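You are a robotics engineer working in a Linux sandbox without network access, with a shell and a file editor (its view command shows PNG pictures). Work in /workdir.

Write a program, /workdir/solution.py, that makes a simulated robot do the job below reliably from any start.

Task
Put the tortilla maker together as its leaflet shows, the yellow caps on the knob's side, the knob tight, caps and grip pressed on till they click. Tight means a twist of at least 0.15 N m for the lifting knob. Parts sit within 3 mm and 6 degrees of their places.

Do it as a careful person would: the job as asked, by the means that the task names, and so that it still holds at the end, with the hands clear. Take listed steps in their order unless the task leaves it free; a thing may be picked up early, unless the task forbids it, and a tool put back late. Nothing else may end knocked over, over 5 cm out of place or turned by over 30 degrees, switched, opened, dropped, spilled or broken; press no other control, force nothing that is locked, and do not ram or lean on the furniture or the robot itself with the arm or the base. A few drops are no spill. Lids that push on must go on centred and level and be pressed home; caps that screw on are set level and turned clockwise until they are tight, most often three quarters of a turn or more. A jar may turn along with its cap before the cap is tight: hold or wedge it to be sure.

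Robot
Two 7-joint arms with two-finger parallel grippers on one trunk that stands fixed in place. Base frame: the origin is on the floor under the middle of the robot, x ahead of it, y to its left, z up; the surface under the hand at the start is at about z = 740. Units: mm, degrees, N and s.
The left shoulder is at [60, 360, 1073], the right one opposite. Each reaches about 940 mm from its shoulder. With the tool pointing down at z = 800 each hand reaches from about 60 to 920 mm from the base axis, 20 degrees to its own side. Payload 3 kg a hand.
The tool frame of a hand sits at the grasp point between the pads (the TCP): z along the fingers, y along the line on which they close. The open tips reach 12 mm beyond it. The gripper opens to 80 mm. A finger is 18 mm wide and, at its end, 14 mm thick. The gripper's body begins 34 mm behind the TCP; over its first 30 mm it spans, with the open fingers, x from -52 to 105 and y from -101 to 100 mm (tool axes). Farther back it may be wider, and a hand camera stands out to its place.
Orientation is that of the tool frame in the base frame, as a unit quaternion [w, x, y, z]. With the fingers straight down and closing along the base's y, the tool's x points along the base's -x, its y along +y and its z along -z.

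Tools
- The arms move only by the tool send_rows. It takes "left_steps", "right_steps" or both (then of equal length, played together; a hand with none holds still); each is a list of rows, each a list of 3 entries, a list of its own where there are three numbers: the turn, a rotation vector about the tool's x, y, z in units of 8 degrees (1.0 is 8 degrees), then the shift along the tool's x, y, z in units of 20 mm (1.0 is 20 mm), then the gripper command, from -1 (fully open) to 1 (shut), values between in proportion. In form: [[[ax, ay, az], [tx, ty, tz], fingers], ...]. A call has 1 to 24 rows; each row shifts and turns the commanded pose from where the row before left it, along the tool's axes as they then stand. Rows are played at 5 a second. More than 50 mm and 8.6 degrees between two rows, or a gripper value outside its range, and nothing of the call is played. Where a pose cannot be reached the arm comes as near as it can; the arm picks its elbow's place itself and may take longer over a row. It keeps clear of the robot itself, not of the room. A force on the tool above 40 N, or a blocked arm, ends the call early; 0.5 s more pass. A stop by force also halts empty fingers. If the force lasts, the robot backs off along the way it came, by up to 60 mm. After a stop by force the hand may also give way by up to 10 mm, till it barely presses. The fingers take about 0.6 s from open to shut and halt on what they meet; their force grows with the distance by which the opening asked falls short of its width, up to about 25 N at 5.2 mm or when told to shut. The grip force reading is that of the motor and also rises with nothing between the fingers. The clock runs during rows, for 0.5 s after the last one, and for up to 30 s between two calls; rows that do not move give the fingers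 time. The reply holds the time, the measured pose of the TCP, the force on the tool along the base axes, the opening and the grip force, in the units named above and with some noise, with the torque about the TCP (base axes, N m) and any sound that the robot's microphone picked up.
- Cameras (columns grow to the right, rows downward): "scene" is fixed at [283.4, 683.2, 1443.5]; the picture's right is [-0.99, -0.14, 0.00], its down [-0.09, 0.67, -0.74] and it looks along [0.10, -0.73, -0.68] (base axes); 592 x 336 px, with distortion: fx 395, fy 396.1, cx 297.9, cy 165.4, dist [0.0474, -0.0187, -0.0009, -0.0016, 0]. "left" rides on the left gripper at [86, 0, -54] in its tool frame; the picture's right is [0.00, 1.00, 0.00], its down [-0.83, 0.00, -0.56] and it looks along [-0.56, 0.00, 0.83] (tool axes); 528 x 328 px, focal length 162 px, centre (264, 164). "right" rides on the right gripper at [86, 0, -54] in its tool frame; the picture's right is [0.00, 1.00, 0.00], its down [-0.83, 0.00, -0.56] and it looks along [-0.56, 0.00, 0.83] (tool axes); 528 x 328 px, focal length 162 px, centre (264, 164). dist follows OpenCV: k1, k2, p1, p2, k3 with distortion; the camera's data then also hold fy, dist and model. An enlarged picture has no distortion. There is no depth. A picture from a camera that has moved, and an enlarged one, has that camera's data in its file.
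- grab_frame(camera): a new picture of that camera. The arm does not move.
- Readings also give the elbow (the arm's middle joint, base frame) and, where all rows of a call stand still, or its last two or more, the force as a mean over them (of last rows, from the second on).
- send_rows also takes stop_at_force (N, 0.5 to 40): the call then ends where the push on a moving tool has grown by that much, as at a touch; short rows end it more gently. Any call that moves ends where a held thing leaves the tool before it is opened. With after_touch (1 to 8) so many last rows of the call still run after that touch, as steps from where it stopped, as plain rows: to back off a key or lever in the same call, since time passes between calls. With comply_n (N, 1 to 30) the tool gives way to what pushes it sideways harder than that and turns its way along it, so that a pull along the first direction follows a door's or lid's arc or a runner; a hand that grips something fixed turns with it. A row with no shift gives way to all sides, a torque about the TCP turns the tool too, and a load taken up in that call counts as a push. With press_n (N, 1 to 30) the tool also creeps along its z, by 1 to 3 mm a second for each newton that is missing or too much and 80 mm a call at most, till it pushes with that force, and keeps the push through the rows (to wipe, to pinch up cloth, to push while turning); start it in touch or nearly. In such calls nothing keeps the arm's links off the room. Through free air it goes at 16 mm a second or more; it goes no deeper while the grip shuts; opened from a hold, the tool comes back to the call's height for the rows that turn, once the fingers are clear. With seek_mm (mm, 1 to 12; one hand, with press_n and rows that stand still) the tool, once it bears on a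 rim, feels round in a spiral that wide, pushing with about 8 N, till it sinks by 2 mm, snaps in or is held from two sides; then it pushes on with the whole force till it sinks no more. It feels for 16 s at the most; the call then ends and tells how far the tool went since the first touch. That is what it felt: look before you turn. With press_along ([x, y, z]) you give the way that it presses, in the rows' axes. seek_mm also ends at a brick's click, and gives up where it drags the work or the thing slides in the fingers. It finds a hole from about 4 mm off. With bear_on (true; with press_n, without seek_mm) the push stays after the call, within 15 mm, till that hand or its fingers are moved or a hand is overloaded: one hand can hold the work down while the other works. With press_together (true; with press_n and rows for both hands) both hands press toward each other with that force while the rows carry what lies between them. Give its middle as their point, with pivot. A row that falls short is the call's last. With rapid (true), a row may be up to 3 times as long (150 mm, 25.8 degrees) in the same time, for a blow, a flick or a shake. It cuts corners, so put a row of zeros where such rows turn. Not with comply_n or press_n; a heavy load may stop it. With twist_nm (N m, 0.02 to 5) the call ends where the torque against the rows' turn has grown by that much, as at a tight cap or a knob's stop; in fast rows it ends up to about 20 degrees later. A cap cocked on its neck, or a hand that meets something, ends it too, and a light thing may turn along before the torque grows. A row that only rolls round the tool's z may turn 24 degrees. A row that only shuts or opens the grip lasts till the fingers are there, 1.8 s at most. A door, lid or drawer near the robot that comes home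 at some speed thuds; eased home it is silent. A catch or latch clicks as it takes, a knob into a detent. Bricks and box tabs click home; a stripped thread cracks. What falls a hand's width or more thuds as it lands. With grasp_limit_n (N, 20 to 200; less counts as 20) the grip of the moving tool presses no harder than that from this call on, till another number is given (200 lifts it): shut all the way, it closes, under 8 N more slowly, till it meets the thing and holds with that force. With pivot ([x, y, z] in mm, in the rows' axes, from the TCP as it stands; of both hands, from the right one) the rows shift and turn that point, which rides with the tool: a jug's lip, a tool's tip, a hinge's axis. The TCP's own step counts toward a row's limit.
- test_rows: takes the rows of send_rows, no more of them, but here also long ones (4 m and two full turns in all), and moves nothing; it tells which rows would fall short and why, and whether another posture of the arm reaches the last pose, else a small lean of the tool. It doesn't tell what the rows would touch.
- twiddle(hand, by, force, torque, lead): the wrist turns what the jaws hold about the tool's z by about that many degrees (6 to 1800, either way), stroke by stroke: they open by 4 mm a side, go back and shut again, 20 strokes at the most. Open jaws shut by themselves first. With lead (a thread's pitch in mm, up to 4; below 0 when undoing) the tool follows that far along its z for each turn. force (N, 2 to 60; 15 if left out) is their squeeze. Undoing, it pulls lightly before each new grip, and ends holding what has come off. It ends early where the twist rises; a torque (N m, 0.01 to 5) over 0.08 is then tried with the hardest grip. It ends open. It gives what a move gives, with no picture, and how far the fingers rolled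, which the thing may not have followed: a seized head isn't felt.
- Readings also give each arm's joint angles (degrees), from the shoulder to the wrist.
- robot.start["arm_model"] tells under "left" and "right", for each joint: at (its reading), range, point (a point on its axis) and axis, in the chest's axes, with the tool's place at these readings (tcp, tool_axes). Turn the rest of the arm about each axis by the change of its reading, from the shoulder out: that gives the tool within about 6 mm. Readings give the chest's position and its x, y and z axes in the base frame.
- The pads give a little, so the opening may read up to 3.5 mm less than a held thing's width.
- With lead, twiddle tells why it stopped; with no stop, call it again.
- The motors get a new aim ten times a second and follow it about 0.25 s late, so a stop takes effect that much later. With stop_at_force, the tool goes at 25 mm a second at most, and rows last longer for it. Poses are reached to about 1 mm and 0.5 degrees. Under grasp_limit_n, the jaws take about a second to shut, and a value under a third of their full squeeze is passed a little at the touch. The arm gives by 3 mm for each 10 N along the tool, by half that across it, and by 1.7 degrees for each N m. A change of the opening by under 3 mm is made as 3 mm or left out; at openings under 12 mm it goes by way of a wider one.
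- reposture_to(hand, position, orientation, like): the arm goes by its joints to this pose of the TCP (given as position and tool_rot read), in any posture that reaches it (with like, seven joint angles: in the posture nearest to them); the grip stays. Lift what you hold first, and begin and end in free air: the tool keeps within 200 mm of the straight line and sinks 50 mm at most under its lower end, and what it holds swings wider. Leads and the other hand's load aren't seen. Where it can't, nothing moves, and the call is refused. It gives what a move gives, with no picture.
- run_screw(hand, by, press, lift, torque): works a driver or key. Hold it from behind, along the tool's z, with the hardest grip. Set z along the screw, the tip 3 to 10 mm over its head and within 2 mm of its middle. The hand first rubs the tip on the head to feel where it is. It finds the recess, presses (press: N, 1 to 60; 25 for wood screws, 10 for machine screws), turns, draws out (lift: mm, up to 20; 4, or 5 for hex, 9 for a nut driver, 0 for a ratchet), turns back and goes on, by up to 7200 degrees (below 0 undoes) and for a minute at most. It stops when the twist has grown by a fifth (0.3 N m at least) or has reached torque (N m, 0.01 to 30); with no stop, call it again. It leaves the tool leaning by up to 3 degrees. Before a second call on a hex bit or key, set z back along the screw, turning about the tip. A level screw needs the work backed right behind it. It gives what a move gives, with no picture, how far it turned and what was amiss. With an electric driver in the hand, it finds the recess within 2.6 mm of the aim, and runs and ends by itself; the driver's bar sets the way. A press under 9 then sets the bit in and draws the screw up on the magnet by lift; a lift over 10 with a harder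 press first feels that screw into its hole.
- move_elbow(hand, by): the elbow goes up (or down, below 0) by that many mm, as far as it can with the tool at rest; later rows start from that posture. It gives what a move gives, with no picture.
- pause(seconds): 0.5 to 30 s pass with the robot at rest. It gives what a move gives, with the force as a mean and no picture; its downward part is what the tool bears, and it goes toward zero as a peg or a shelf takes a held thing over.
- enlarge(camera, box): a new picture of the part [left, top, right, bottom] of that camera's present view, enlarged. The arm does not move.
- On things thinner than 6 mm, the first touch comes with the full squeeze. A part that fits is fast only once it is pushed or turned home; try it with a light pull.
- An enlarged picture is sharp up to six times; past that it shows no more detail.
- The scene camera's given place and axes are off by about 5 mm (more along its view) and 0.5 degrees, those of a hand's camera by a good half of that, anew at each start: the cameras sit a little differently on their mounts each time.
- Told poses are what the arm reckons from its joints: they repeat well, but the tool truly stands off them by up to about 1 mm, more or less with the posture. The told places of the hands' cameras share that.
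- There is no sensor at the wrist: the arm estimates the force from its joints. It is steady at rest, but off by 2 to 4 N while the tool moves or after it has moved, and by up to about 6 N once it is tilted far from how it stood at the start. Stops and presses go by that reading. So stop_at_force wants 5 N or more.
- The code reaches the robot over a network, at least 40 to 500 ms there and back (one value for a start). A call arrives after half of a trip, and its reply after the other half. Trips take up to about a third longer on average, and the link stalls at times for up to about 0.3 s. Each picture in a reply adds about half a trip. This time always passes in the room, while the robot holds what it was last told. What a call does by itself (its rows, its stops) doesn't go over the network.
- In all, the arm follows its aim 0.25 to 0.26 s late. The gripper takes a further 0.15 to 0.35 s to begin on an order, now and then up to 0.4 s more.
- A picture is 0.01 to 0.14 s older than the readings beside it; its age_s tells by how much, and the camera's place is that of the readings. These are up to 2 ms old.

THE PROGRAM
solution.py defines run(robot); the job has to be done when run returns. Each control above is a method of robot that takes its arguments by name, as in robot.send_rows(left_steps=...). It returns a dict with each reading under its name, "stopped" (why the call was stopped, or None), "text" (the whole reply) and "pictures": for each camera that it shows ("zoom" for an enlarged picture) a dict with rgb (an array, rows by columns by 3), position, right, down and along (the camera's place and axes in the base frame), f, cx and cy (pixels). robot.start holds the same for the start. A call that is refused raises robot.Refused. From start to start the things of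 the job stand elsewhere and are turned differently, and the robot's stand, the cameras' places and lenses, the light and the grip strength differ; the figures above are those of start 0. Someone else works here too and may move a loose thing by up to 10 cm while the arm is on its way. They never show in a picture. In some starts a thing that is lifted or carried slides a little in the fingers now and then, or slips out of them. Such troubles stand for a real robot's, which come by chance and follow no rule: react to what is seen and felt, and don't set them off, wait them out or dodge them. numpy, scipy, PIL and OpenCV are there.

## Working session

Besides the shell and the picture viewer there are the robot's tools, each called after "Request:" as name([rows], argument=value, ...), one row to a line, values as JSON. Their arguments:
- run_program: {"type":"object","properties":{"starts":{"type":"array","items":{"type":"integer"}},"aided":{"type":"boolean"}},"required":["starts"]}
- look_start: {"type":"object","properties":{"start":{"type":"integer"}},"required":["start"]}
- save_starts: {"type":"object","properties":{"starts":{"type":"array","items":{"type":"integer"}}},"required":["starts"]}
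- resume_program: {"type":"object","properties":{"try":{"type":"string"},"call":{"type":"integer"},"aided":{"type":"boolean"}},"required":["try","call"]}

Start 0 reads:
clock: 0.0
left_position: [479.2, 75.1, 1033.0]
left_tool_rot: [0.0, -0.001, 1.0, 0.0]
left_force: [0.0, 0.0, 0.0]
left_wrist_torque: [0.0, 0.0, 0.0]
left_finger_gap: 79.9
left_grasp_force: 0.0
left_joint angles: [26.5, -4.5, 7.6, 129.7, 0.7, 54.7, 33.7]
left_elbow: [106.0, 325.0, 1393.8]
right_position: [488.8, -312.6, 992.6]
right_tool_rot: [0.0, -0.002, 1.0, 0.0]
right_force: [0.0, 0.0, 0.0]
right_wrist_torque: [0.0, 0.0, 0.0]
right_finger_gap: 79.9
right_grasp_force: 0.0
right_joint angles: [1.7, -13.7, 4.7, 146.4, 1.5, 47.3, 5.1]
right_elbow: [65.1, -353.1, 1399.2]
chest position: [0.1, 0.1, 1073.1]
chest axes: [[1.0, 0.0004, 0.0], [-0.0004, 1.0, 0.0], [0.0, 0.0, 1.0]]
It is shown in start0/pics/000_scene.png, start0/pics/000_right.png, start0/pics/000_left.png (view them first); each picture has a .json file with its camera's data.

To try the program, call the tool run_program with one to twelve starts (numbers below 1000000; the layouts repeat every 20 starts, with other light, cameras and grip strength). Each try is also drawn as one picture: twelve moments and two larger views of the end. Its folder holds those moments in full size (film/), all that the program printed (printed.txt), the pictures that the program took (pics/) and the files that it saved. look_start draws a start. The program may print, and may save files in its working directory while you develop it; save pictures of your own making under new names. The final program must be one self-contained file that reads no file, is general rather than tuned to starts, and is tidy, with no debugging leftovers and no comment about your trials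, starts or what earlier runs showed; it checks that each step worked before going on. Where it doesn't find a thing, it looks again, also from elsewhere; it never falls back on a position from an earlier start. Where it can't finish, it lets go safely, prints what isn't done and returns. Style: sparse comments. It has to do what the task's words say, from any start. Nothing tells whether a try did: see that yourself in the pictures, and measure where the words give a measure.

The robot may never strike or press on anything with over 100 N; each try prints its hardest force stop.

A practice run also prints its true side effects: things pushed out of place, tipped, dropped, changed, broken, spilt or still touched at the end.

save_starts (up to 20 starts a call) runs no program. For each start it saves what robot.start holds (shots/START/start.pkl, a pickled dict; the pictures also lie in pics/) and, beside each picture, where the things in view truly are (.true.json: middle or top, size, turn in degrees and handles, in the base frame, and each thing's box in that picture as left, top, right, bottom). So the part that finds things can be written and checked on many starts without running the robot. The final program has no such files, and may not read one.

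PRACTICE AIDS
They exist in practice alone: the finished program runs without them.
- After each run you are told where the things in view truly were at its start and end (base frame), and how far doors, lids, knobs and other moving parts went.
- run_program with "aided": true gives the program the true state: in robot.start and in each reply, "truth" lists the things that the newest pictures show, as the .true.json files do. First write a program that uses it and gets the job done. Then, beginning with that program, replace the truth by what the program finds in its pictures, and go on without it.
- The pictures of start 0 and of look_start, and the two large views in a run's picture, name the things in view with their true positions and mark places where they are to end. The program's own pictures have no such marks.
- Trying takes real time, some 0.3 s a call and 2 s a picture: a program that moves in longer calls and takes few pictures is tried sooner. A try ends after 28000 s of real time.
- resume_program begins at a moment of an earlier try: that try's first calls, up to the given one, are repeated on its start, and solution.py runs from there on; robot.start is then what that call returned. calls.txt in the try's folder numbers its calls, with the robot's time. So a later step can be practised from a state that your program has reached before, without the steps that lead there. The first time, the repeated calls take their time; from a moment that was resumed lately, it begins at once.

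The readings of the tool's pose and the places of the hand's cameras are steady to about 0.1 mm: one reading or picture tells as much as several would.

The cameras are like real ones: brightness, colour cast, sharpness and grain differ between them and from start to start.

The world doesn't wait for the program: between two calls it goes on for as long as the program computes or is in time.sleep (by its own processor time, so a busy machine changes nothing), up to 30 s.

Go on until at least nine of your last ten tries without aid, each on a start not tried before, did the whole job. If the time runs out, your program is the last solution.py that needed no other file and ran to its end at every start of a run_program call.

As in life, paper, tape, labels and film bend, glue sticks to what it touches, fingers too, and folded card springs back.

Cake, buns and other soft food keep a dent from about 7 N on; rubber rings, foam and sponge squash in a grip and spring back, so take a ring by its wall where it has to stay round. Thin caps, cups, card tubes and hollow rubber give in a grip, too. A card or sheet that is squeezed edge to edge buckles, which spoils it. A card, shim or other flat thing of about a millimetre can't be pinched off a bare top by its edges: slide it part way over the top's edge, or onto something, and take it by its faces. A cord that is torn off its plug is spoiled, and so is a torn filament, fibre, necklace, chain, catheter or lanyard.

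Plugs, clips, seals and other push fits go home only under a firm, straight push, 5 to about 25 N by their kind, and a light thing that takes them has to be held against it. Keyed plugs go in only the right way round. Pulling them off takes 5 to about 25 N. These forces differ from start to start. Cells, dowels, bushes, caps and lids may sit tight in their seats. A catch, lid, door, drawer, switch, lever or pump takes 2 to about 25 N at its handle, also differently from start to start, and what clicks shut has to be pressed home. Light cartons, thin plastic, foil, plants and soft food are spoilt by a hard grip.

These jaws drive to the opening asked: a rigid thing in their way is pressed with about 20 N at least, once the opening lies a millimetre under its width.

```bash
cd /workdir; ls -laR . | head -60; cat start0/pics/*.json; nproc; python3 -c "import cv2, scipy, numpy; print(cv2.__version__, scipy.__version__, numpy.__version__)"
```

```text
.:
total 16
drwxr-xr-x  4 agent agent 4096 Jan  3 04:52 .
drwxr-xr-x 22 root  root  4096 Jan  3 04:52 ..
drwxr-xr-x  2 agent agent 4096 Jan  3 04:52 pics
drwxr-xr-x  3 agent agent 4096 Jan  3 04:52 start0

./pics:
total 8
drwxr-xr-x 2 agent agent 4096 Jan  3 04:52 .
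drwxr-xr-x 4 agent agent 4096 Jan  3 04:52 ..

./start0:
total 12
drwxr-xr-x 3 agent agent 4096 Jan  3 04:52 .
drwxr-xr-x 4 agent agent 4096 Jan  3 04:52 ..
drwxr-xr-x 2 agent agent 4096 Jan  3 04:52 pics

./start0/pics:
total 788
drwxr-xr-x 2 agent agent   4096 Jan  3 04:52 .
drwxr-xr-x 3 agent agent   4096 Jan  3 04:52 ..
-rw-r--r-- 1 agent agent    194 Jan  1  1970 000_left.json
-rw-r--r-- 1 agent agent 245899 Jan  1  1970 000_left.png
-rw-r--r-- 1 agent agent    193 Jan  1  1970 000_right.json
-rw-r--r-- 1 agent agent 223340 Jan  1  1970 000_right.png
-rw-r--r-- 1 agent agent    276 Jan  1  1970 000_scene.json
-rw-r--r-- 1 agent agent 307358 Jan  1  1970 000_scene.png
{"position": [392.0, 75.9, 1088.2], "right": [-0.0009, 1.0, -0.0016], "down": [0.8264, 0.0016, 0.5631], "along": [0.5631, -0.0009, -0.8264], "f": 161.9, "cx": 264.0, "cy": 164.0, "age_s": 0.097}{"position": [403.1, -311.6, 1047.3], "right": [-0.0025, 1.0, -0.0018], "down": [0.8264, 0.003, 0.563], "along": [0.563, -0.0001, -0.8264], "f": 161.9, "cx": 264.0, "cy": 164.0, "age_s": 0.105}{"position": [283.4, 683.2, 1443.5], "right": [-0.9908, -0.1353, 0.0], "down": [-0.0913, 0.669, -0.7377], "along": [0.0998, -0.7309, -0.6752], "f": 395.0, "cx": 297.9, "cy": 165.4, "fy": 396.1, "dist": [0.0474, -0.0187, -0.0009, -0.0016, 0], "model": "radial", "age_s": 0.108}2
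4.12.0 1.16.1 2.3.5
```

View /workdir/start0/pics/000_scene.png

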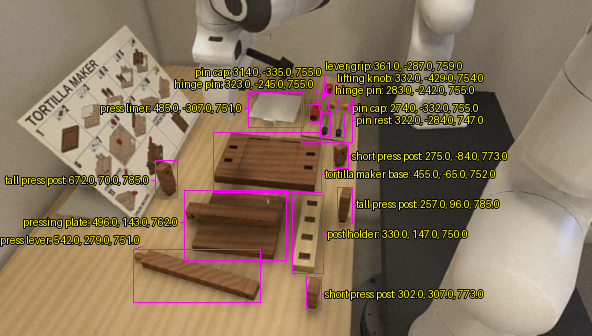

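View /workdir/start0/pics/000_right.png

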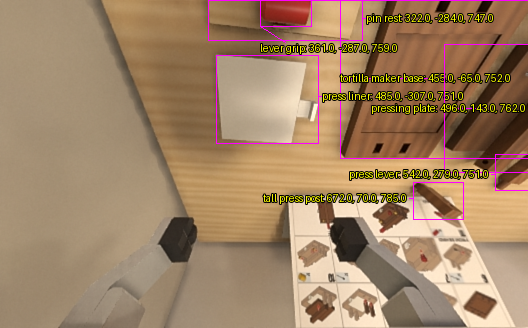

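View /workdir/start0/pics/000_left.png

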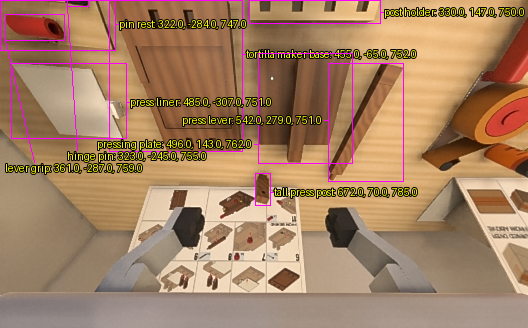

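Request:
save_starts(starts=[0,1,2,3,4,5,6,7,8,9,10,11,12,13,14,15,16,17,18,19])

```text
shots/0: start.pkl, pics/000_scene.true.json, pics/000_right.true.json, pics/000_left.true.json
shots/1: start.pkl, pics/000_scene.true.json, pics/000_right.true.json, pics/000_left.true.json
shots/2: start.pkl, pics/000_scene.true.json, pics/000_right.true.json, pics/000_left.true.json
shots/3: start.pkl, pics/000_scene.true.json, pics/000_right.true.json, pics/000_left.true.json
shots/4: start.pkl, pics/000_scene.true.json, pics/000_right.true.json, pics/000_left.true.json
shots/5: start.pkl, pics/000_scene.true.json, pics/000_right.true.json, pics/000_left.true.json
shots/6: start.pkl, pics/000_scene.true.json, pics/000_right.true.json, pics/000_left.true.json
shots/7: start.pkl, pics/000_scene.true.json, pics/000_right.true.json, pics/000_left.true.json
shots/8: start.pkl, pics/000_scene.true.json, pics/000_right.true.json, pics/000_left.true.json
shots/9: start.pkl, pics/000_scene.true.json, pics/000_right.true.json, pics/000_left.true.json
shots/10: start.pkl, pics/000_scene.true.json, pics/000_right.true.json, pics/000_left.true.json
shots/11: start.pkl, pics/000_scene.true.json, pics/000_right.true.json, pics/000_left.true.json
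shots/12: start.pkl, pics/000_scene.true.json, pics/000_right.true.json, pics/000_left.true.json
shots/13: start.pkl, pics/000_scene.true.json, pics/000_right.true.json, pics/000_left.true.json
shots/14: start.pkl, pics/000_scene.true.json, pics/000_right.true.json, pics/000_left.true.json
shots/15: start.pkl, pics/000_scene.true.json, pics/000_right.true.json, pics/000_left.true.json
shots/16: start.pkl, pics/000_scene.true.json, pics/000_right.true.json, pics/000_left.true.json
shots/17: start.pkl, pics/000_scene.true.json, pics/000_right.true.json, pics/000_left.true.json
shots/18: start.pkl, pics/000_scene.true.json, pics/000_right.true.json, pics/000_left.true.json
shots/19: start.pkl, pics/000_scene.true.json, pics/000_right.true.json, pics/000_left.true.json
```

Request:
look_start(start=1)

```text
clock: 0.0
left_position: [521.9, 171.2, 1085.4]
left_tool_rot: [0.0, -0.001, 1.0, 0.0]
left_force: [0.0, 0.0, 0.0]
left_wrist_torque: [0.0, 0.0, 0.0]
left_finger_gap: 80.0
left_grasp_force: 0.0
left_joint angles: [17.1, -8.9, 5.0, 126.6, 0.9, 62.3, 21.6]
left_elbow: [89.0, 343.9, 1398.0]
right_position: [567.9, -314.1, 1001.1]
right_tool_rot: [0.0, 0.0, 1.0, 0.0]
right_force: [0.0, 0.0, 0.0]
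right_wrist_torque: [0.0, 0.0, 0.0]
right_finger_gap: 80.0
right_grasp_force: 0.0
right_joint angles: [4.1, -1.5, 1.1, 131.4, 0.0, 50.1, 5.2]
right_elbow: [134.0, -353.1, 1390.8]
chest position: [-0.2, -0.2, 1073.0]
chest axes: [[1.0, 0.0004, 0.0], [-0.0004, 1.0, 0.0], [0.0, 0.0, 1.0]]
pictures: runs/002_start1/pics/000_scene.png, runs/002_start1/pics/000_right.png, runs/002_start1/pics/000_left.png
```

```bash
cd /workdir; ls shots/0 shots/0/pics; cat shots/0/pics/000_scene.true.json; echo; python3 -c "
import pickle
d=pickle.load(open('shots/0/start.pkl','rb'))
for k,v in d.items():
    if k=='pictures':
        for c,p in v.items(): print(c,{a:(b if a!='rgb' else b.shape) for a,b in p.items()})
    else: print(k,repr(v))
"
```

```text
shots/0:
pics
start.pkl

shots/0/pics:
000_left.json
000_left.png
000_left.true.json
000_right.json
000_right.png
000_right.true.json
000_scene.json
000_scene.png
000_scene.true.json
{"time_s": 0.0, "things": [{"name": "tortilla maker base", "centre": [455.0, -65.0, 752.0], "size": [170.0, 250.0, 24.0], "yaw": -90.0, "tilt": 0, "foot_top_z": [740.0, 764.0], "box": [213, 132, 321, 192]}, {"name": "press liner", "centre": [485.0, -307.0, 751.0], "size": [168.0, 140.0, 22.0], "yaw": 86.0, "tilt": 0, "foot_top_z": [740.0, 762.0], "box": [248, 92, 303, 127]}, {"name": "short press post", "centre": [302.0, 307.0, 773.0], "size": [20.0, 30.0, 66.0], "yaw": 173.0, "tilt": 0, "foot_top_z": [740.0, 806.0], "box": [306, 277, 321, 309]}, {"name": "short press post", "centre": [275.0, -84.0, 773.0], "size": [20.0, 30.0, 66.0], "yaw": 129.0, "tilt": 0, "foot_top_z": [740.0, 806.0], "box": [333, 142, 348, 168]}, {"name": "tall press post", "centre": [257.0, 96.0, 785.0], "size": [20.0, 30.0, 90.0], "yaw": -10.0, "tilt": 0, "foot_top_z": [740.0, 830.0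], "box": [337, 187, 352, 223]}, {"name": "tall press post", "centre": [672.0, 70.0, 785.0], "size": [20.0, 30.0, 90.0], "yaw": -20.0, "tilt": 0, "foot_top_z": [740.0, 830.0], "box": [155, 160, 177, 197]}, {"name": "pressing plate", "centre": [496.0, 143.0, 762.0], "size": [160.0, 205.0, 45.0], "yaw": -90.0, "tilt": 0, "foot_top_z": [740.0, 785.0], "box": [184, 190, 286, 260]}, {"name": "press lever", "centre": [542.0, 279.0, 751.0], "size": [30.0, 22.0, 267.0], "yaw": -100.0, "tilt": 90, "foot_top_z": [740.0, 762.0], "box": [133, 249, 260, 302]}, {"name": "hinge pin", "centre": [283.0, -242.0, 755.0], "size": [18.0, 18.0, 103.0], "yaw": -4.0, "tilt": 90, "foot_top_z": [746.0, 764.0], "box": [335, 113, 344, 137]}, {"name": "hinge pin", "centre": [323.0, -245.0, 755.0], "size": [18.0, 18.0, 103.0], "yaw": -4.0, "tilt": 90, "foot_top_z": [746.0, 764.0], "box": [320, 112, 330, 136]}, {"name": "lifting knob", "centre": [332.0, -429.0, 754.0], "size": [28.0, 28.0, 28.0], "yaw": 81.0, "tilt": 0, "foot_top_z": [740.0, 768.0], "box": [324, 83, 333, 94]}, {"name": "pin cap", "centre": [274.0, -332.0, 755.0], "size": [18.0, 18.0, 18.0], "yaw": -5.0, "tilt": 90, "foot_top_z": [745.0, 765.0], "box": [341, 103, 348, 111]}, {"name": "pin cap", "centre": [314.0, -335.0, 755.0], "size": [18.0, 18.0, 18.0], "yaw": -5.0, "tilt": 90, "foot_top_z": [745.0, 765.0], "box": [328, 101, 335, 109]}, {"name": "lever grip", "centre": [361.0, -287.0, 759.0], "size": [26.0, 26.0, 60.0], "yaw": -5.0, "tilt": 90, "foot_top_z": [744.0, 773.0], "box": [309, 104, 321, 122]}, {"name": "pin rest", "centre": [322.0, -284.0, 747.0], "size": [200.0, 120.0, 15.0], "yaw": -95.0, "tilt": 0, "foot_top_z": [740.0, 755.0], "box": [301, 97, 352, 142]}, {"name": "post holder", "centre": [330.0, 147.0, 750.0], "size":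 [190.0, 44.0, 21.0], "yaw": -90.0, "tilt": 0, "foot_top_z": [740.0, 761.0], "box": [292, 195, 323, 273]}]}
stopped None
text 'clock: 0.0\nleft_position: [479.2, 75.1, 1033.0]\nleft_tool_rot: [0.0, -0.001, 1.0, 0.0]\nleft_force: [0.0, 0.0, 0.0]\nleft_wrist_torque: [0.0, 0.0, 0.0]\nleft_finger_gap: 79.9\nleft_grasp_force: 0.0\nleft_joint angles: [26.5, -4.5, 7.6, 129.7, 0.7, 54.7, 33.7]\nleft_elbow: [106.0, 325.0, 1393.8]\nright_position: [488.8, -312.6, 992.6]\nright_tool_rot: [0.0, -0.002, 1.0, 0.0]\nright_force: [0.0, 0.0, 0.0]\nright_wrist_torque: [0.0, 0.0, 0.0]\nright_finger_gap: 79.9\nright_grasp_force: 0.0\nright_joint angles: [1.7, -13.7, 4.7, 146.4, 1.5, 47.3, 5.1]\nright_elbow: [65.1, -353.1, 1399.2]\nchest position: [0.1, 0.1, 1073.1]\nchest axes: [[1.0, 0.0004, 0.0], [-0.0004, 1.0, 0.0], [0.0, 0.0, 1.0]]'
clock 0.0
left_position [479.2, 75.1, 1033.0]
left_tool_rot [0.0, -0.001, 1.0, 0.0]
left_force [0.0, 0.0, 0.0]
left_wrist_torque [0.0, 0.0, 0.0]
left_finger_gap 79.9
left_grasp_force 0.0
left_joint angles [26.5, -4.5, 7.6, 129.7, 0.7, 54.7, 33.7]
left_elbow [106.0, 325.0, 1393.8]
right_position [488.8, -312.6, 992.6]
right_tool_rot [0.0, -0.002, 1.0, 0.0]
right_force [0.0, 0.0, 0.0]
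right_wrist_torque [0.0, 0.0, 0.0]
right_finger_gap 79.9
right_grasp_force 0.0
right_joint angles [1.7, -13.7, 4.7, 146.4, 1.5, 47.3, 5.1]
right_elbow [65.1, -353.1, 1399.2]
chest position [0.1, 0.1, 1073.1]
chest axes [[1.0, 0.0004, 0.0], [-0.0004, 1.0, 0.0], [0.0, 0.0, 1.0]]
scene {'position': array([ 283.4,  683.2, 1443.5]), 'right': array([-0.9908, -0.1353,  0.    ]), 'down': array([-0.0913,  0.669 , -0.7377]), 'along': array([ 0.0998, -0.7309, -0.6752]), 'f': 395.0, 'cx': 297.9, 'cy': 165.4, 'fy': 396.1, 'dist': array([ 0.0474, -0.0187, -0.0009, -0.0016,  0.    ]), 'model': 'radial', 'age_s': 0.108, 'rgb': (336, 592, 3)}
right {'position': array([ 403.1, -311.6, 1047.3]), 'right': array([-0.0025,  1.    , -0.0018]), 'down': array([0.8264, 0.003 , 0.563 ]), 'along': array([ 5.630e-01, -1.000e-04, -8.264e-01]), 'f': 161.9, 'cx': 264.0, 'cy': 164.0, 'age_s': 0.105, 'rgb': (328, 528, 3)}
left {'position': array([ 392. ,   75.9, 1088.2]), 'right': array([-9.0e-04,  1.0e+00, -1.6e-03]), 'down': array([0.8264, 0.0016, 0.5631]), 'along': array([ 0.5631, -0.0009, -0.8264]), 'f': 161.9, 'cx': 264.0, 'cy': 164.0, 'age_s': 0.097, 'rgb': (328, 528, 3)}
arm_model {'left': {'at': [26.48, -4.45, 7.63, 129.69, 0.74, 54.74, 33.69], 'range': [[-164.0, 164.0], [-99.0, 99.0], [-164.0, 164.0], [6.0, 174.0], [-164.0, 164.0], [-33.0, 179.0], [-209.0, 119.0]], 'point': [[60.0, 360.0, 0.0], [60.0, 360.0, 0.0], [38.0, 370.9, 315.0], [106.1, 324.8, 321.4], [406.1, 123.7, 167.0], [406.1, 123.7, 167.0], [479.3, 75.0, 60.0]], 'axis': [[0.0, 0.0, -1.0], [0.4459, 0.8951, 0.0], [0.0695, -0.0346, -0.997], [0.5604, 0.8282, 0.0103], [-0.6795, 0.4526, 0.5775], [0.5542, 0.8324, -0.0003], [0.0004, 0.0, 1.0]], 'slides': [False, False, False, False, False, False, False], 'tcp': [479.3, 75.0, -40.0], 'tool_axes':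 [[-1.0, -0.0006, 0.0004], [-0.0006, 1.0, 0.0], [-0.0004, 0.0, -1.0]]}, 'right': {'at': [1.67, -13.72, 4.65, 146.38, 1.47, 47.34, 5.06], 'range': [[-164.0, 164.0], [-99.0, 99.0], [-164.0, 164.0], [6.0, 174.0], [-164.0, 164.0], [-33.0, 179.0], [-209.0, 119.0]], 'point': [[60.0, -360.0, 0.0], [60.0, -360.0, 0.0], [-14.9, -362.2, 307.0], [64.8, -353.2, 326.5], [401.3, -320.5, 126.7], [401.3, -320.5, 126.7], [488.9, -312.6, 19.7]], 'axis': [[0.0, 0.0, 1.0], [-0.0292, 0.9996, 0.0], [-0.237, -0.0069, 0.9715], [-0.1079, 0.994, -0.0192], [0.732, 0.0663, -0.6781], [-0.0906, 0.9959, -0.0004], [-0.0005, -0.0004, -1.0]], 'slides': [False, False, False, False, False, False, False], 'tcp': [488.9, -312.6, -80.3], 'tool_axes': [[-1.0, -0.0024, 0.0005], [-0.0024, 1.0, -0.0004], [-0.0005, -0.0004, -1.0]]}}
```

```bash
cd /workdir; mkdir -p dev view; python3 -c "
import pickle,cv2,numpy as np
for j in range(2):
  ims=[]
  for s in range(10*j,10*j+10):
    d=pickle.load(open(f'shots/{s}/start.pkl','rb'))
    im=d['pictures']['scene']['rgb'][:,:,::-1].copy()
    cv2.putText(im,str(s),(5,25),0,0.8,(0,255,255),2)
    ims.append(im)
  ims+= [np.zeros_like(im)]*2
  cv2.imwrite(f'view/scenes{j}.png',np.vstack([np.hstack(ims[i*3:i*3+3]) for i in range(4)]))
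"
```

```text
(no output)
```

```bash
cd /workdir; python3 -c "
import pickle,cv2,numpy as np
d=pickle.load(open('shots/0/start.pkl','rb')); print(d.keys())
"; ls view; python3 -c "
import json,glob
for s in range(20):
    th={}
    for c in ['scene','left','right']:
        for t in json.load(open(f'shots/{s}/pics/000_{c}.true.json'))['things']:
            th[(t['name'],tuple(t['centre']))]=t
    print('---',s)
    for t in th.values(): print(' ',t['name'],t['centre'],t['size'],t['yaw'],t['tilt'],t['foot_top_z'],{k:v for k,v in t.items() if k not in ('name','centre','size','yaw','tilt','foot_top_z','box')} or '')
" | head -150
```

```text
dict_keys(['stopped', 'text', 'clock', 'left_position', 'left_tool_rot', 'left_force', 'left_wrist_torque', 'left_finger_gap', 'left_grasp_force', 'left_joint angles', 'left_elbow', 'right_position', 'right_tool_rot', 'right_force', 'right_wrist_torque', 'right_finger_gap', 'right_grasp_force', 'right_joint angles', 'right_elbow', 'chest position', 'chest axes', 'pictures', 'arm_model'])
scenes0.png
scenes1.png
--- 0
  tortilla maker base [455.0, -65.0, 752.0] [170.0, 250.0, 24.0] -90.0 0 [740.0, 764.0] 
  press liner [485.0, -307.0, 751.0] [168.0, 140.0, 22.0] 86.0 0 [740.0, 762.0] 
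  short press post [302.0, 307.0, 773.0] [20.0, 30.0, 66.0] 173.0 0 [740.0, 806.0] 
  short press post [275.0, -84.0, 773.0] [20.0, 30.0, 66.0] 129.0 0 [740.0, 806.0] 
  tall press post [257.0, 96.0, 785.0] [20.0, 30.0, 90.0] -10.0 0 [740.0, 830.0] 
  tall press post [672.0, 70.0, 785.0] [20.0, 30.0, 90.0] -20.0 0 [740.0, 830.0] 
  pressing plate [496.0, 143.0, 762.0] [160.0, 205.0, 45.0] -90.0 0 [740.0, 785.0] 
  press lever [542.0, 279.0, 751.0] [30.0, 22.0, 267.0] -100.0 90 [740.0, 762.0] 
  hinge pin [283.0, -242.0, 755.0] [18.0, 18.0, 103.0] -4.0 90 [746.0, 764.0] 
  hinge pin [323.0, -245.0, 755.0] [18.0, 18.0, 103.0] -4.0 90 [746.0, 764.0] 
  lifting knob [332.0, -429.0, 754.0] [28.0, 28.0, 28.0] 81.0 0 [740.0, 768.0] 
  pin cap [274.0, -332.0, 755.0] [18.0, 18.0, 18.0] -5.0 90 [745.0, 765.0] 
  pin cap [314.0, -335.0, 755.0] [18.0, 18.0, 18.0] -5.0 90 [745.0, 765.0] 
  lever grip [361.0, -287.0, 759.0] [26.0, 26.0, 60.0] -5.0 90 [744.0, 773.0] 
  pin rest [322.0, -284.0, 747.0] [200.0, 120.0, 15.0] -95.0 0 [740.0, 755.0] 
  post holder [330.0, 147.0, 750.0] [190.0, 44.0, 21.0] -90.0 0 [740.0, 761.0] 
--- 1
  tortilla maker base [703.0, -71.0, 752.0] [170.0, 250.0, 24.0] -97.0 0 [740.0, 764.0] 
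  press liner [879.0, -352.0, 751.0] [168.0, 140.0, 22.0] -105.0 0 [740.0, 762.0] 
  short press post [523.0, -80.0, 773.0] [20.0, 30.0, 66.0] 35.0 0 [740.0, 806.0] 
  short press post [472.0, 45.0, 773.0] [20.0, 30.0, 66.0] 105.0 0 [740.0, 806.0] 
  tall press post [619.0, 296.0, 785.0] [20.0, 30.0, 90.0] 85.0 0 [740.0, 830.0] 
  tall press post [702.0, 348.0, 785.0] [20.0, 30.0, 90.0] -140.0 0 [740.0, 830.0] 
  pressing plate [712.0, 155.0, 762.0] [160.0, 205.0, 45.0] -91.0 0 [740.0, 785.0] 
  press lever [797.0, 273.0, 751.0] [30.0, 22.0, 267.0] -90.0 90 [740.0, 762.0] 
  hinge pin [555.0, -251.0, 755.0] [18.0, 18.0, 103.0] -31.0 90 [746.0, 764.0] 
  hinge pin [589.0, -272.0, 755.0] [18.0, 18.0, 103.0] -31.0 90 [746.0, 764.0] 
  lifting knob [546.0, -482.0, 754.0] [28.0, 28.0, 28.0] -113.0 0 [740.0, 768.0] 
  pin cap [506.0, -327.0, 755.0] [18.0, 18.0, 18.0] -32.0 90 [745.0, 765.0] 
  pin cap [540.0, -349.0, 755.0] [18.0, 18.0, 18.0] -32.0 90 [745.0, 765.0] 
  lever grip [604.0, -327.0, 759.0] [26.0, 26.0, 60.0] -32.0 90 [744.0, 773.0] 
  pin rest [570.0, -306.0, 747.0] [200.0, 120.0, 15.0] -122.0 0 [740.0, 755.0] 
  post holder [530.0, 147.0, 750.0] [190.0, 44.0, 21.0] -90.0 0 [740.0, 761.0] 
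--- 2
  tortilla maker base [665.0, -51.0, 752.0] [170.0, 250.0, 24.0] -90.0 0 [740.0, 764.0] 
  press liner [768.0, -261.0, 751.0] [168.0, 140.0, 22.0] -85.0 0 [740.0, 762.0] 
  short press post [483.0, 287.0, 773.0] [20.0, 30.0, 66.0] 69.0 0 [740.0, 806.0] 
  short press post [447.0, 193.0, 773.0] [20.0, 30.0, 66.0] 173.0 0 [740.0, 806.0] 
  tall press post [850.0, 9.0, 785.0] [20.0, 30.0, 90.0] -162.0 0 [740.0, 830.0] 
  tall press post [481.0, -119.0, 785.0] [20.0, 30.0, 90.0] -23.0 0 [740.0, 830.0] 
  pressing plate [736.0, 155.0, 762.0] [160.0, 205.0, 45.0] -97.0 0 [740.0, 785.0] 
  press lever [712.0, 310.0, 751.0] [30.0, 22.0, 267.0] -93.0 90 [740.0, 762.0] 
  hinge pin [518.0, -257.0, 755.0] [18.0, 18.0, 103.0] -2.0 90 [746.0, 764.0] 
  hinge pin [558.0, -259.0, 755.0] [18.0, 18.0, 103.0] -2.0 90 [746.0, 764.0] 
  lifting knob [529.0, -454.0, 754.0] [28.0, 28.0, 28.0] 6.0 0 [740.0, 768.0] 
  pin cap [513.0, -347.0, 755.0] [18.0, 18.0, 18.0] -3.0 90 [745.0, 765.0] 
  pin cap [553.0, -349.0, 755.0] [18.0, 18.0, 18.0] -3.0 90 [745.0, 765.0] 
  lever grip [598.0, -299.0, 759.0] [26.0, 26.0, 60.0] -2.0 90 [744.0, 773.0] 
  pin rest [558.0, -297.0, 747.0] [200.0, 120.0, 15.0] -93.0 0 [740.0, 755.0] 
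  post holder [530.0, 147.0, 750.0] [190.0, 44.0, 21.0] -90.0 0 [740.0, 761.0] 
--- 3
  tortilla maker base [429.0, -116.0, 752.0] [170.0, 250.0, 24.0] -95.0 0 [740.0, 764.0] 
  press liner [553.0, -341.0, 751.0] [168.0, 140.0, 22.0] 90.0 0 [740.0, 762.0] 
  short press post [324.0, 47.0, 777.0] [20.0, 30.0, 66.0] 178.0 5 [743.0, 811.0] 
  short press post [290.0, 115.0, 773.0] [20.0, 30.0, 66.0] 21.0 0 [740.0, 806.0] 
  tall press post [270.0, 198.0, 785.0] [20.0, 30.0, 90.0] 125.0 0 [740.0, 830.0] 
  tall press post [485.0, 291.0, 785.0] [20.0, 30.0, 90.0] 91.0 0 [740.0, 830.0] 
  pressing plate [503.0, 115.0, 762.0] [160.0, 205.0, 45.0] -89.0 0 [740.0, 785.0] 
  press lever [514.0, 230.0, 751.0] [30.0, 22.0, 267.0] -90.0 90 [740.0, 762.0] 
  hinge pin [336.0, -296.0, 755.0] [18.0, 18.0, 103.0] 1.0 90 [746.0, 764.0] 
  hinge pin [376.0, -296.0, 755.0] [18.0, 18.0, 103.0] 1.0 90 [746.0, 764.0] 
  lifting knob [273.0, -441.0, 754.0] [28.0, 28.0, 28.0] 70.0 0 [740.0, 768.0] 
  pin cap [336.0, -387.0, 755.0] [18.0, 18.0, 18.0] 0.0 90 [745.0, 765.0] 
  pin cap [376.0, -387.0, 755.0] [18.0, 18.0, 18.0] 0.0 90 [745.0, 765.0] 
  lever grip [418.0, -334.0, 759.0] [26.0, 26.0, 60.0] 0.0 90 [744.0, 773.0] 
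  post holder [358.0, 97.0, 750.0] [190.0, 44.0, 21.0] -92.0 0 [740.0, 761.0] 
  pin rest [379.0, -335.0, 747.0] [200.0, 120.0, 15.0] -90.0 0 [740.0, 755.0] 
--- 4
  tortilla maker base [537.0, -55.0, 752.0] [170.0, 250.0, 24.0] -91.0 0 [740.0, 764.0] 
  press liner [606.0, -281.0, 751.0] [168.0, 140.0, 22.0] 0.0 0 [740.0, 762.0] 
  short press post [377.0, -66.0, 773.0] [20.0, 30.0, 66.0] 67.0 0 [740.0, 806.0] 
  short press post [341.0, 308.0, 773.0] [20.0, 30.0, 66.0] 114.0 0 [740.0, 806.0] 
  tall press post [364.0, -18.0, 785.0] [20.0, 30.0, 90.0] 12.0 0 [740.0, 830.0] 
  tall press post [609.0, 403.0, 785.0] [20.0, 30.0, 90.0] -69.0 0 [740.0, 830.0] 
  pressing plate [540.0, 142.0, 762.0] [160.0, 205.0, 45.0] -94.0 0 [740.0, 785.0] 
  press lever [614.0, 280.0, 751.0] [30.0, 22.0, 267.0] -82.0 90 [740.0, 762.0] 
  hinge pin [382.0, -294.0, 755.0] [18.0, 18.0, 103.0] -13.0 90 [746.0, 764.0] 
  hinge pin [421.0, -304.0, 755.0] [18.0, 18.0, 103.0] -13.0 90 [746.0, 764.0] 
  lifting knob [614.0, -420.0, 754.0] [28.0, 28.0, 28.0] 85.0 0 [740.0, 768.0] 
  pin cap [359.0, -382.0, 755.0] [18.0, 18.0, 18.0] -14.0 90 [745.0, 765.0] 
  pin cap [398.0, -392.0, 755.0] [18.0, 18.0, 18.0] -14.0 90 [745.0, 765.0] 
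  lever grip [452.0, -351.0, 759.0] [26.0, 26.0, 60.0] -14.0 90 [744.0, 773.0] 
  post holder [380.0, 147.0, 750.0] [190.0, 44.0, 21.0] -90.0 0 [740.0, 761.0] 
  pin rest [413.0, -342.0, 747.0] [200.0, 120.0, 15.0] -104.0 0 [740.0, 755.0] 
--- 5
  tortilla maker base [727.0, -55.0, 752.0] [170.0, 250.0, 24.0] 90.0 0 [740.0, 764.0] 
  press liner [755.0, -258.0, 751.0] [168.0, 140.0, 22.0] 153.0 0 [740.0, 762.0] 
  short press post [602.0, 132.0, 755.0] [20.0, 30.0, 66.0] -98.0 90 [740.0, 770.0] 
  short press post [484.0, -81.0, 773.0] [20.0, 30.0, 66.0] -72.0 0 [740.0, 806.0] 
  tall press post [537.0, -81.0, 785.0] [20.0, 30.0, 90.0] -28.0 0 [740.0, 830.0] 
  tall press post [621.0, 284.0, 785.0] [20.0, 30.0, 90.0] 9.0 0 [740.0, 830.0] 
  pressing plate [744.0, 137.0, 762.0] [160.0, 205.0, 45.0] -87.0 0 [740.0, 785.0] 
  press lever [796.0, 298.0, 751.0] [30.0, 22.0, 267.0] -83.0 90 [740.0, 762.0] 
  hinge pin [492.0, -253.0, 755.0] [18.0, 18.0, 103.0] 12.0 90 [746.0, 764.0] 
  hinge pin [531.0, -245.0, 755.0] [18.0, 18.0, 103.0] 12.0 90 [746.0, 764.0] 
  lifting knob [668.0, -405.0, 754.0] [28.0, 28.0, 28.0] 125.0 0 [740.0, 768.0] 
  pin cap [509.0, -342.0, 755.0] [18.0, 18.0, 18.0] 12.0 90 [745.0, 765.0] 
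  pin cap [548.0, -333.0, 755.0] [18.0, 18.0, 18.0] 12.0 90 [745.0, 765.0] 
  lever grip [579.0, -274.0, 759.0] [26.0, 26.0, 60.0] 12.0 90 [744.0, 773.0] 
  pin rest [541.0, -282.0, 747.0] [200.0, 120.0, 15.0] -78.0 0 [740.0, 755.0] 
  post holder [523.0, 129.0, 750.0] [190.0, 44.0, 21.0] -104.0 0 [740.0, 761.0] 
--- 6
  tortilla maker base [509.0, -61.0, 752.0] [170.0, 250.0, 24.0] 89.0 0 [740.0, 764.0] 
  press liner [643.0, -317.0, 751.0] [168.0, 140.0, 22.0] -93.0 0 [740.0, 762.0] 
  short press post [429.0, 328.0, 773.0] [20.0, 30.0, 66.0] -139.0 0 [740.0, 806.0] 
  short press post [500.0, 248.0, 755.0] [20.0, 30.0, 66.0] 94.0 90 [740.0, 770.0] 
  tall press post [374.0, 133.0, 785.0] [20.0, 30.0, 90.0] -174.0 0 [740.0, 830.0] 
  tall press post [630.0, 349.0, 785.0] [20.0, 30.0, 90.0] -38.0 0 [740.0, 830.0] 
  pressing plate [622.0, 139.0, 762.0] [160.0, 205.0, 45.0] -101.0 0 [740.0, 785.0] 
  press lever [608.0, 280.0, 751.0] [30.0, 22.0, 267.0] -86.0 90 [740.0, 762.0] 
  hinge pin [410.0, -298.0, 755.0] [18.0, 18.0, 103.0] -3.0 90 [746.0, 764.0] 
  hinge pin [450.0, -300.0, 755.0] [18.0, 18.0, 103.0] -3.0 90 [746.0, 764.0] 
  lifting knob [721.0, -453.0, 754.0] [28.0, 28.0, 28.0] 81.0 0 [740.0, 768.0] 
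  pin cap [404.0, -388.0, 755.0] [18.0, 18.0, 18.0] -4.0 90 [745.0, 765.0] 
  pin cap [444.0, -391.0, 755.0] [18.0, 18.0, 18.0] -4.0 90 [745.0, 765.0] 
  lever grip [489.0, -341.0, 759.0] [26.0, 26.0, 60.0] -3.0 90 [744.0, 773.0] 
  pin rest [450.0, -339.0, 747.0] [200.0, 120.0, 15.0] -93.0 0 [740.0, 755.0] 
  tortilla maker leaflet [859.0, -3.0, 873.0] [420.0, 193.0, 265.0] -90.0 0 [740.0, 1005.0] 
--- 7
  tortilla maker base [654.0, -82.0, 752.0] [170.0, 250.0, 24.0] -83.0 0 [740.0, 764.0] 
  press liner [735.0, -284.0, 751.0] [168.0, 140.0, 22.0] -90.0 0 [740.0, 762.0] 
  short press post [476.0, -142.0, 773.0] [20.0, 30.0, 66.0] 66.0 0 [740.0, 806.0] 
  short press post [617.0, 384.0, 773.0] [20.0, 30.0, 66.0] 31.0 0 [740.0, 806.0] 
  tall press post [450.0, 287.0, 785.0] [20.0, 30.0, 90.0] 23.0 0 [740.0, 830.0] 
  tall press post [451.0, 72.0, 785.0] [20.0, 30.0, 90.0] 145.0 0 [740.0, 830.0] 
  pressing plate [708.0, 144.0, 762.0] [160.0, 205.0, 45.0] 177.0 0 [740.0, 785.0] 
  press lever [747.0, 294.0, 751.0] [30.0, 22.0, 267.0] -94.0 90 [740.0, 762.0] 
  hinge pin [498.0, -306.0, 755.0] [18.0, 18.0, 103.0] 17.0 90 [746.0, 764.0] 
  hinge pin [536.0, -294.0, 755.0] [18.0, 18.0, 103.0] 17.0 90 [746.0, 764.0] 
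  lifting knob [802.0, -403.0, 754.0] [28.0, 28.0, 28.0] 39.0 0 [740.0, 768.0] 
  pin cap [523.0, -393.0, 755.0] [18.0, 18.0, 18.0] 17.0 90 [745.0, 765.0] 
  pin cap [561.0, -381.0, 755.0] [18.0, 18.0, 18.0] 17.0 90 [745.0, 765.0] 
  lever grip [587.0, -319.0, 759.0] [26.0, 26.0, 60.0] 17.0 90 [744.0, 773.0] 
  pin rest [549.0, -330.0, 747.0] [200.0, 120.0, 15.0] -73.0 0 [740.0, 755.0] 
  post holder [530.0, 147.0, 750.0] [190.0, 44.0, 21.0] -90.0 0 [740.0, 761.0] 
--- 8
  tortilla maker base [746.0, -76.0, 752.0] [170.0, 250.0, 24.0] -89.0 0 [740.0, 764.0] 
  press liner [813.0, -342.0, 751.0] [168.0, 140.0, 22.0] -90.0 0 [740.0, 762.0] 
  short press post [560.0, -176.0, 773.0] [20.0, 30.0, 66.0] 171.0 0 [740.0, 806.0] 
  short press post [822.0, 328.0, 773.0] [20.0, 30.0, 66.0] -142.0 0 [740.0, 806.0] 
  tall press post [596.0, 301.0, 785.0] [20.0, 30.0, 90.0] -58.0 0 [740.0, 830.0] 
  tall press post [684.0, 141.0, 758.0] [20.0, 30.0, 90.0] 3.0 75 [736.0, 780.0] 
  pressing plate [832.0, 118.0, 762.0] [160.0, 205.0, 45.0] -87.0 0 [740.0, 785.0] 
  press lever [851.0, 273.0, 751.0] [30.0, 22.0, 267.0] -91.0 90 [740.0, 762.0] 
  hinge pin [624.0, -313.0, 755.0] [18.0, 18.0, 103.0] 1.0 90 [746.0, 764.0] 
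  hinge pin [664.0, -312.0, 755.0] [18.0, 18.0, 103.0] 1.0 90 [746.0, 764.0] 
  lifting knob [922.0, -359.0, 754.0] [28.0, 28.0, 28.0] 117.0 0 [740.0, 768.0] 
  pin cap [624.0, -403.0, 755.0] [18.0, 18.0, 18.0] 1.0 90 [745.0, 765.0] 
  pin cap [664.0, -403.0, 755.0] [18.0, 18.0, 18.0] 1.0 90 [745.0, 765.0] Traceback (most recent call last):
  File "<string>", line 9, in <module>
    for t in th.values(): print(' ',t['name'],t['centre'],t['size'],t['yaw'],t['tilt'],t['foot_top_z'],{k:v for k,v in t.items() if k not in ('name','centre','size','yaw','tilt','foot_top_z','box')} or '')
                          ~~~~~^^^^^^^^^^^^^^^^^^^^^^^^^^^^^^^^^^^^^^^^^^^^^^^^^^^^^^^^^^^^^^^^^^^^^^^^^^^^^^^^^^^^^^^^^^^^^^^^^^^^^^^^^^^^^^^^^^^^^^^^^^^^^^^^^^^^^^^^^^^^^^^^^^^^^^^^^^^^^^^^^^^^^^^^^^^^^^
BrokenPipeError: [Errno 32] Broken pipe
```

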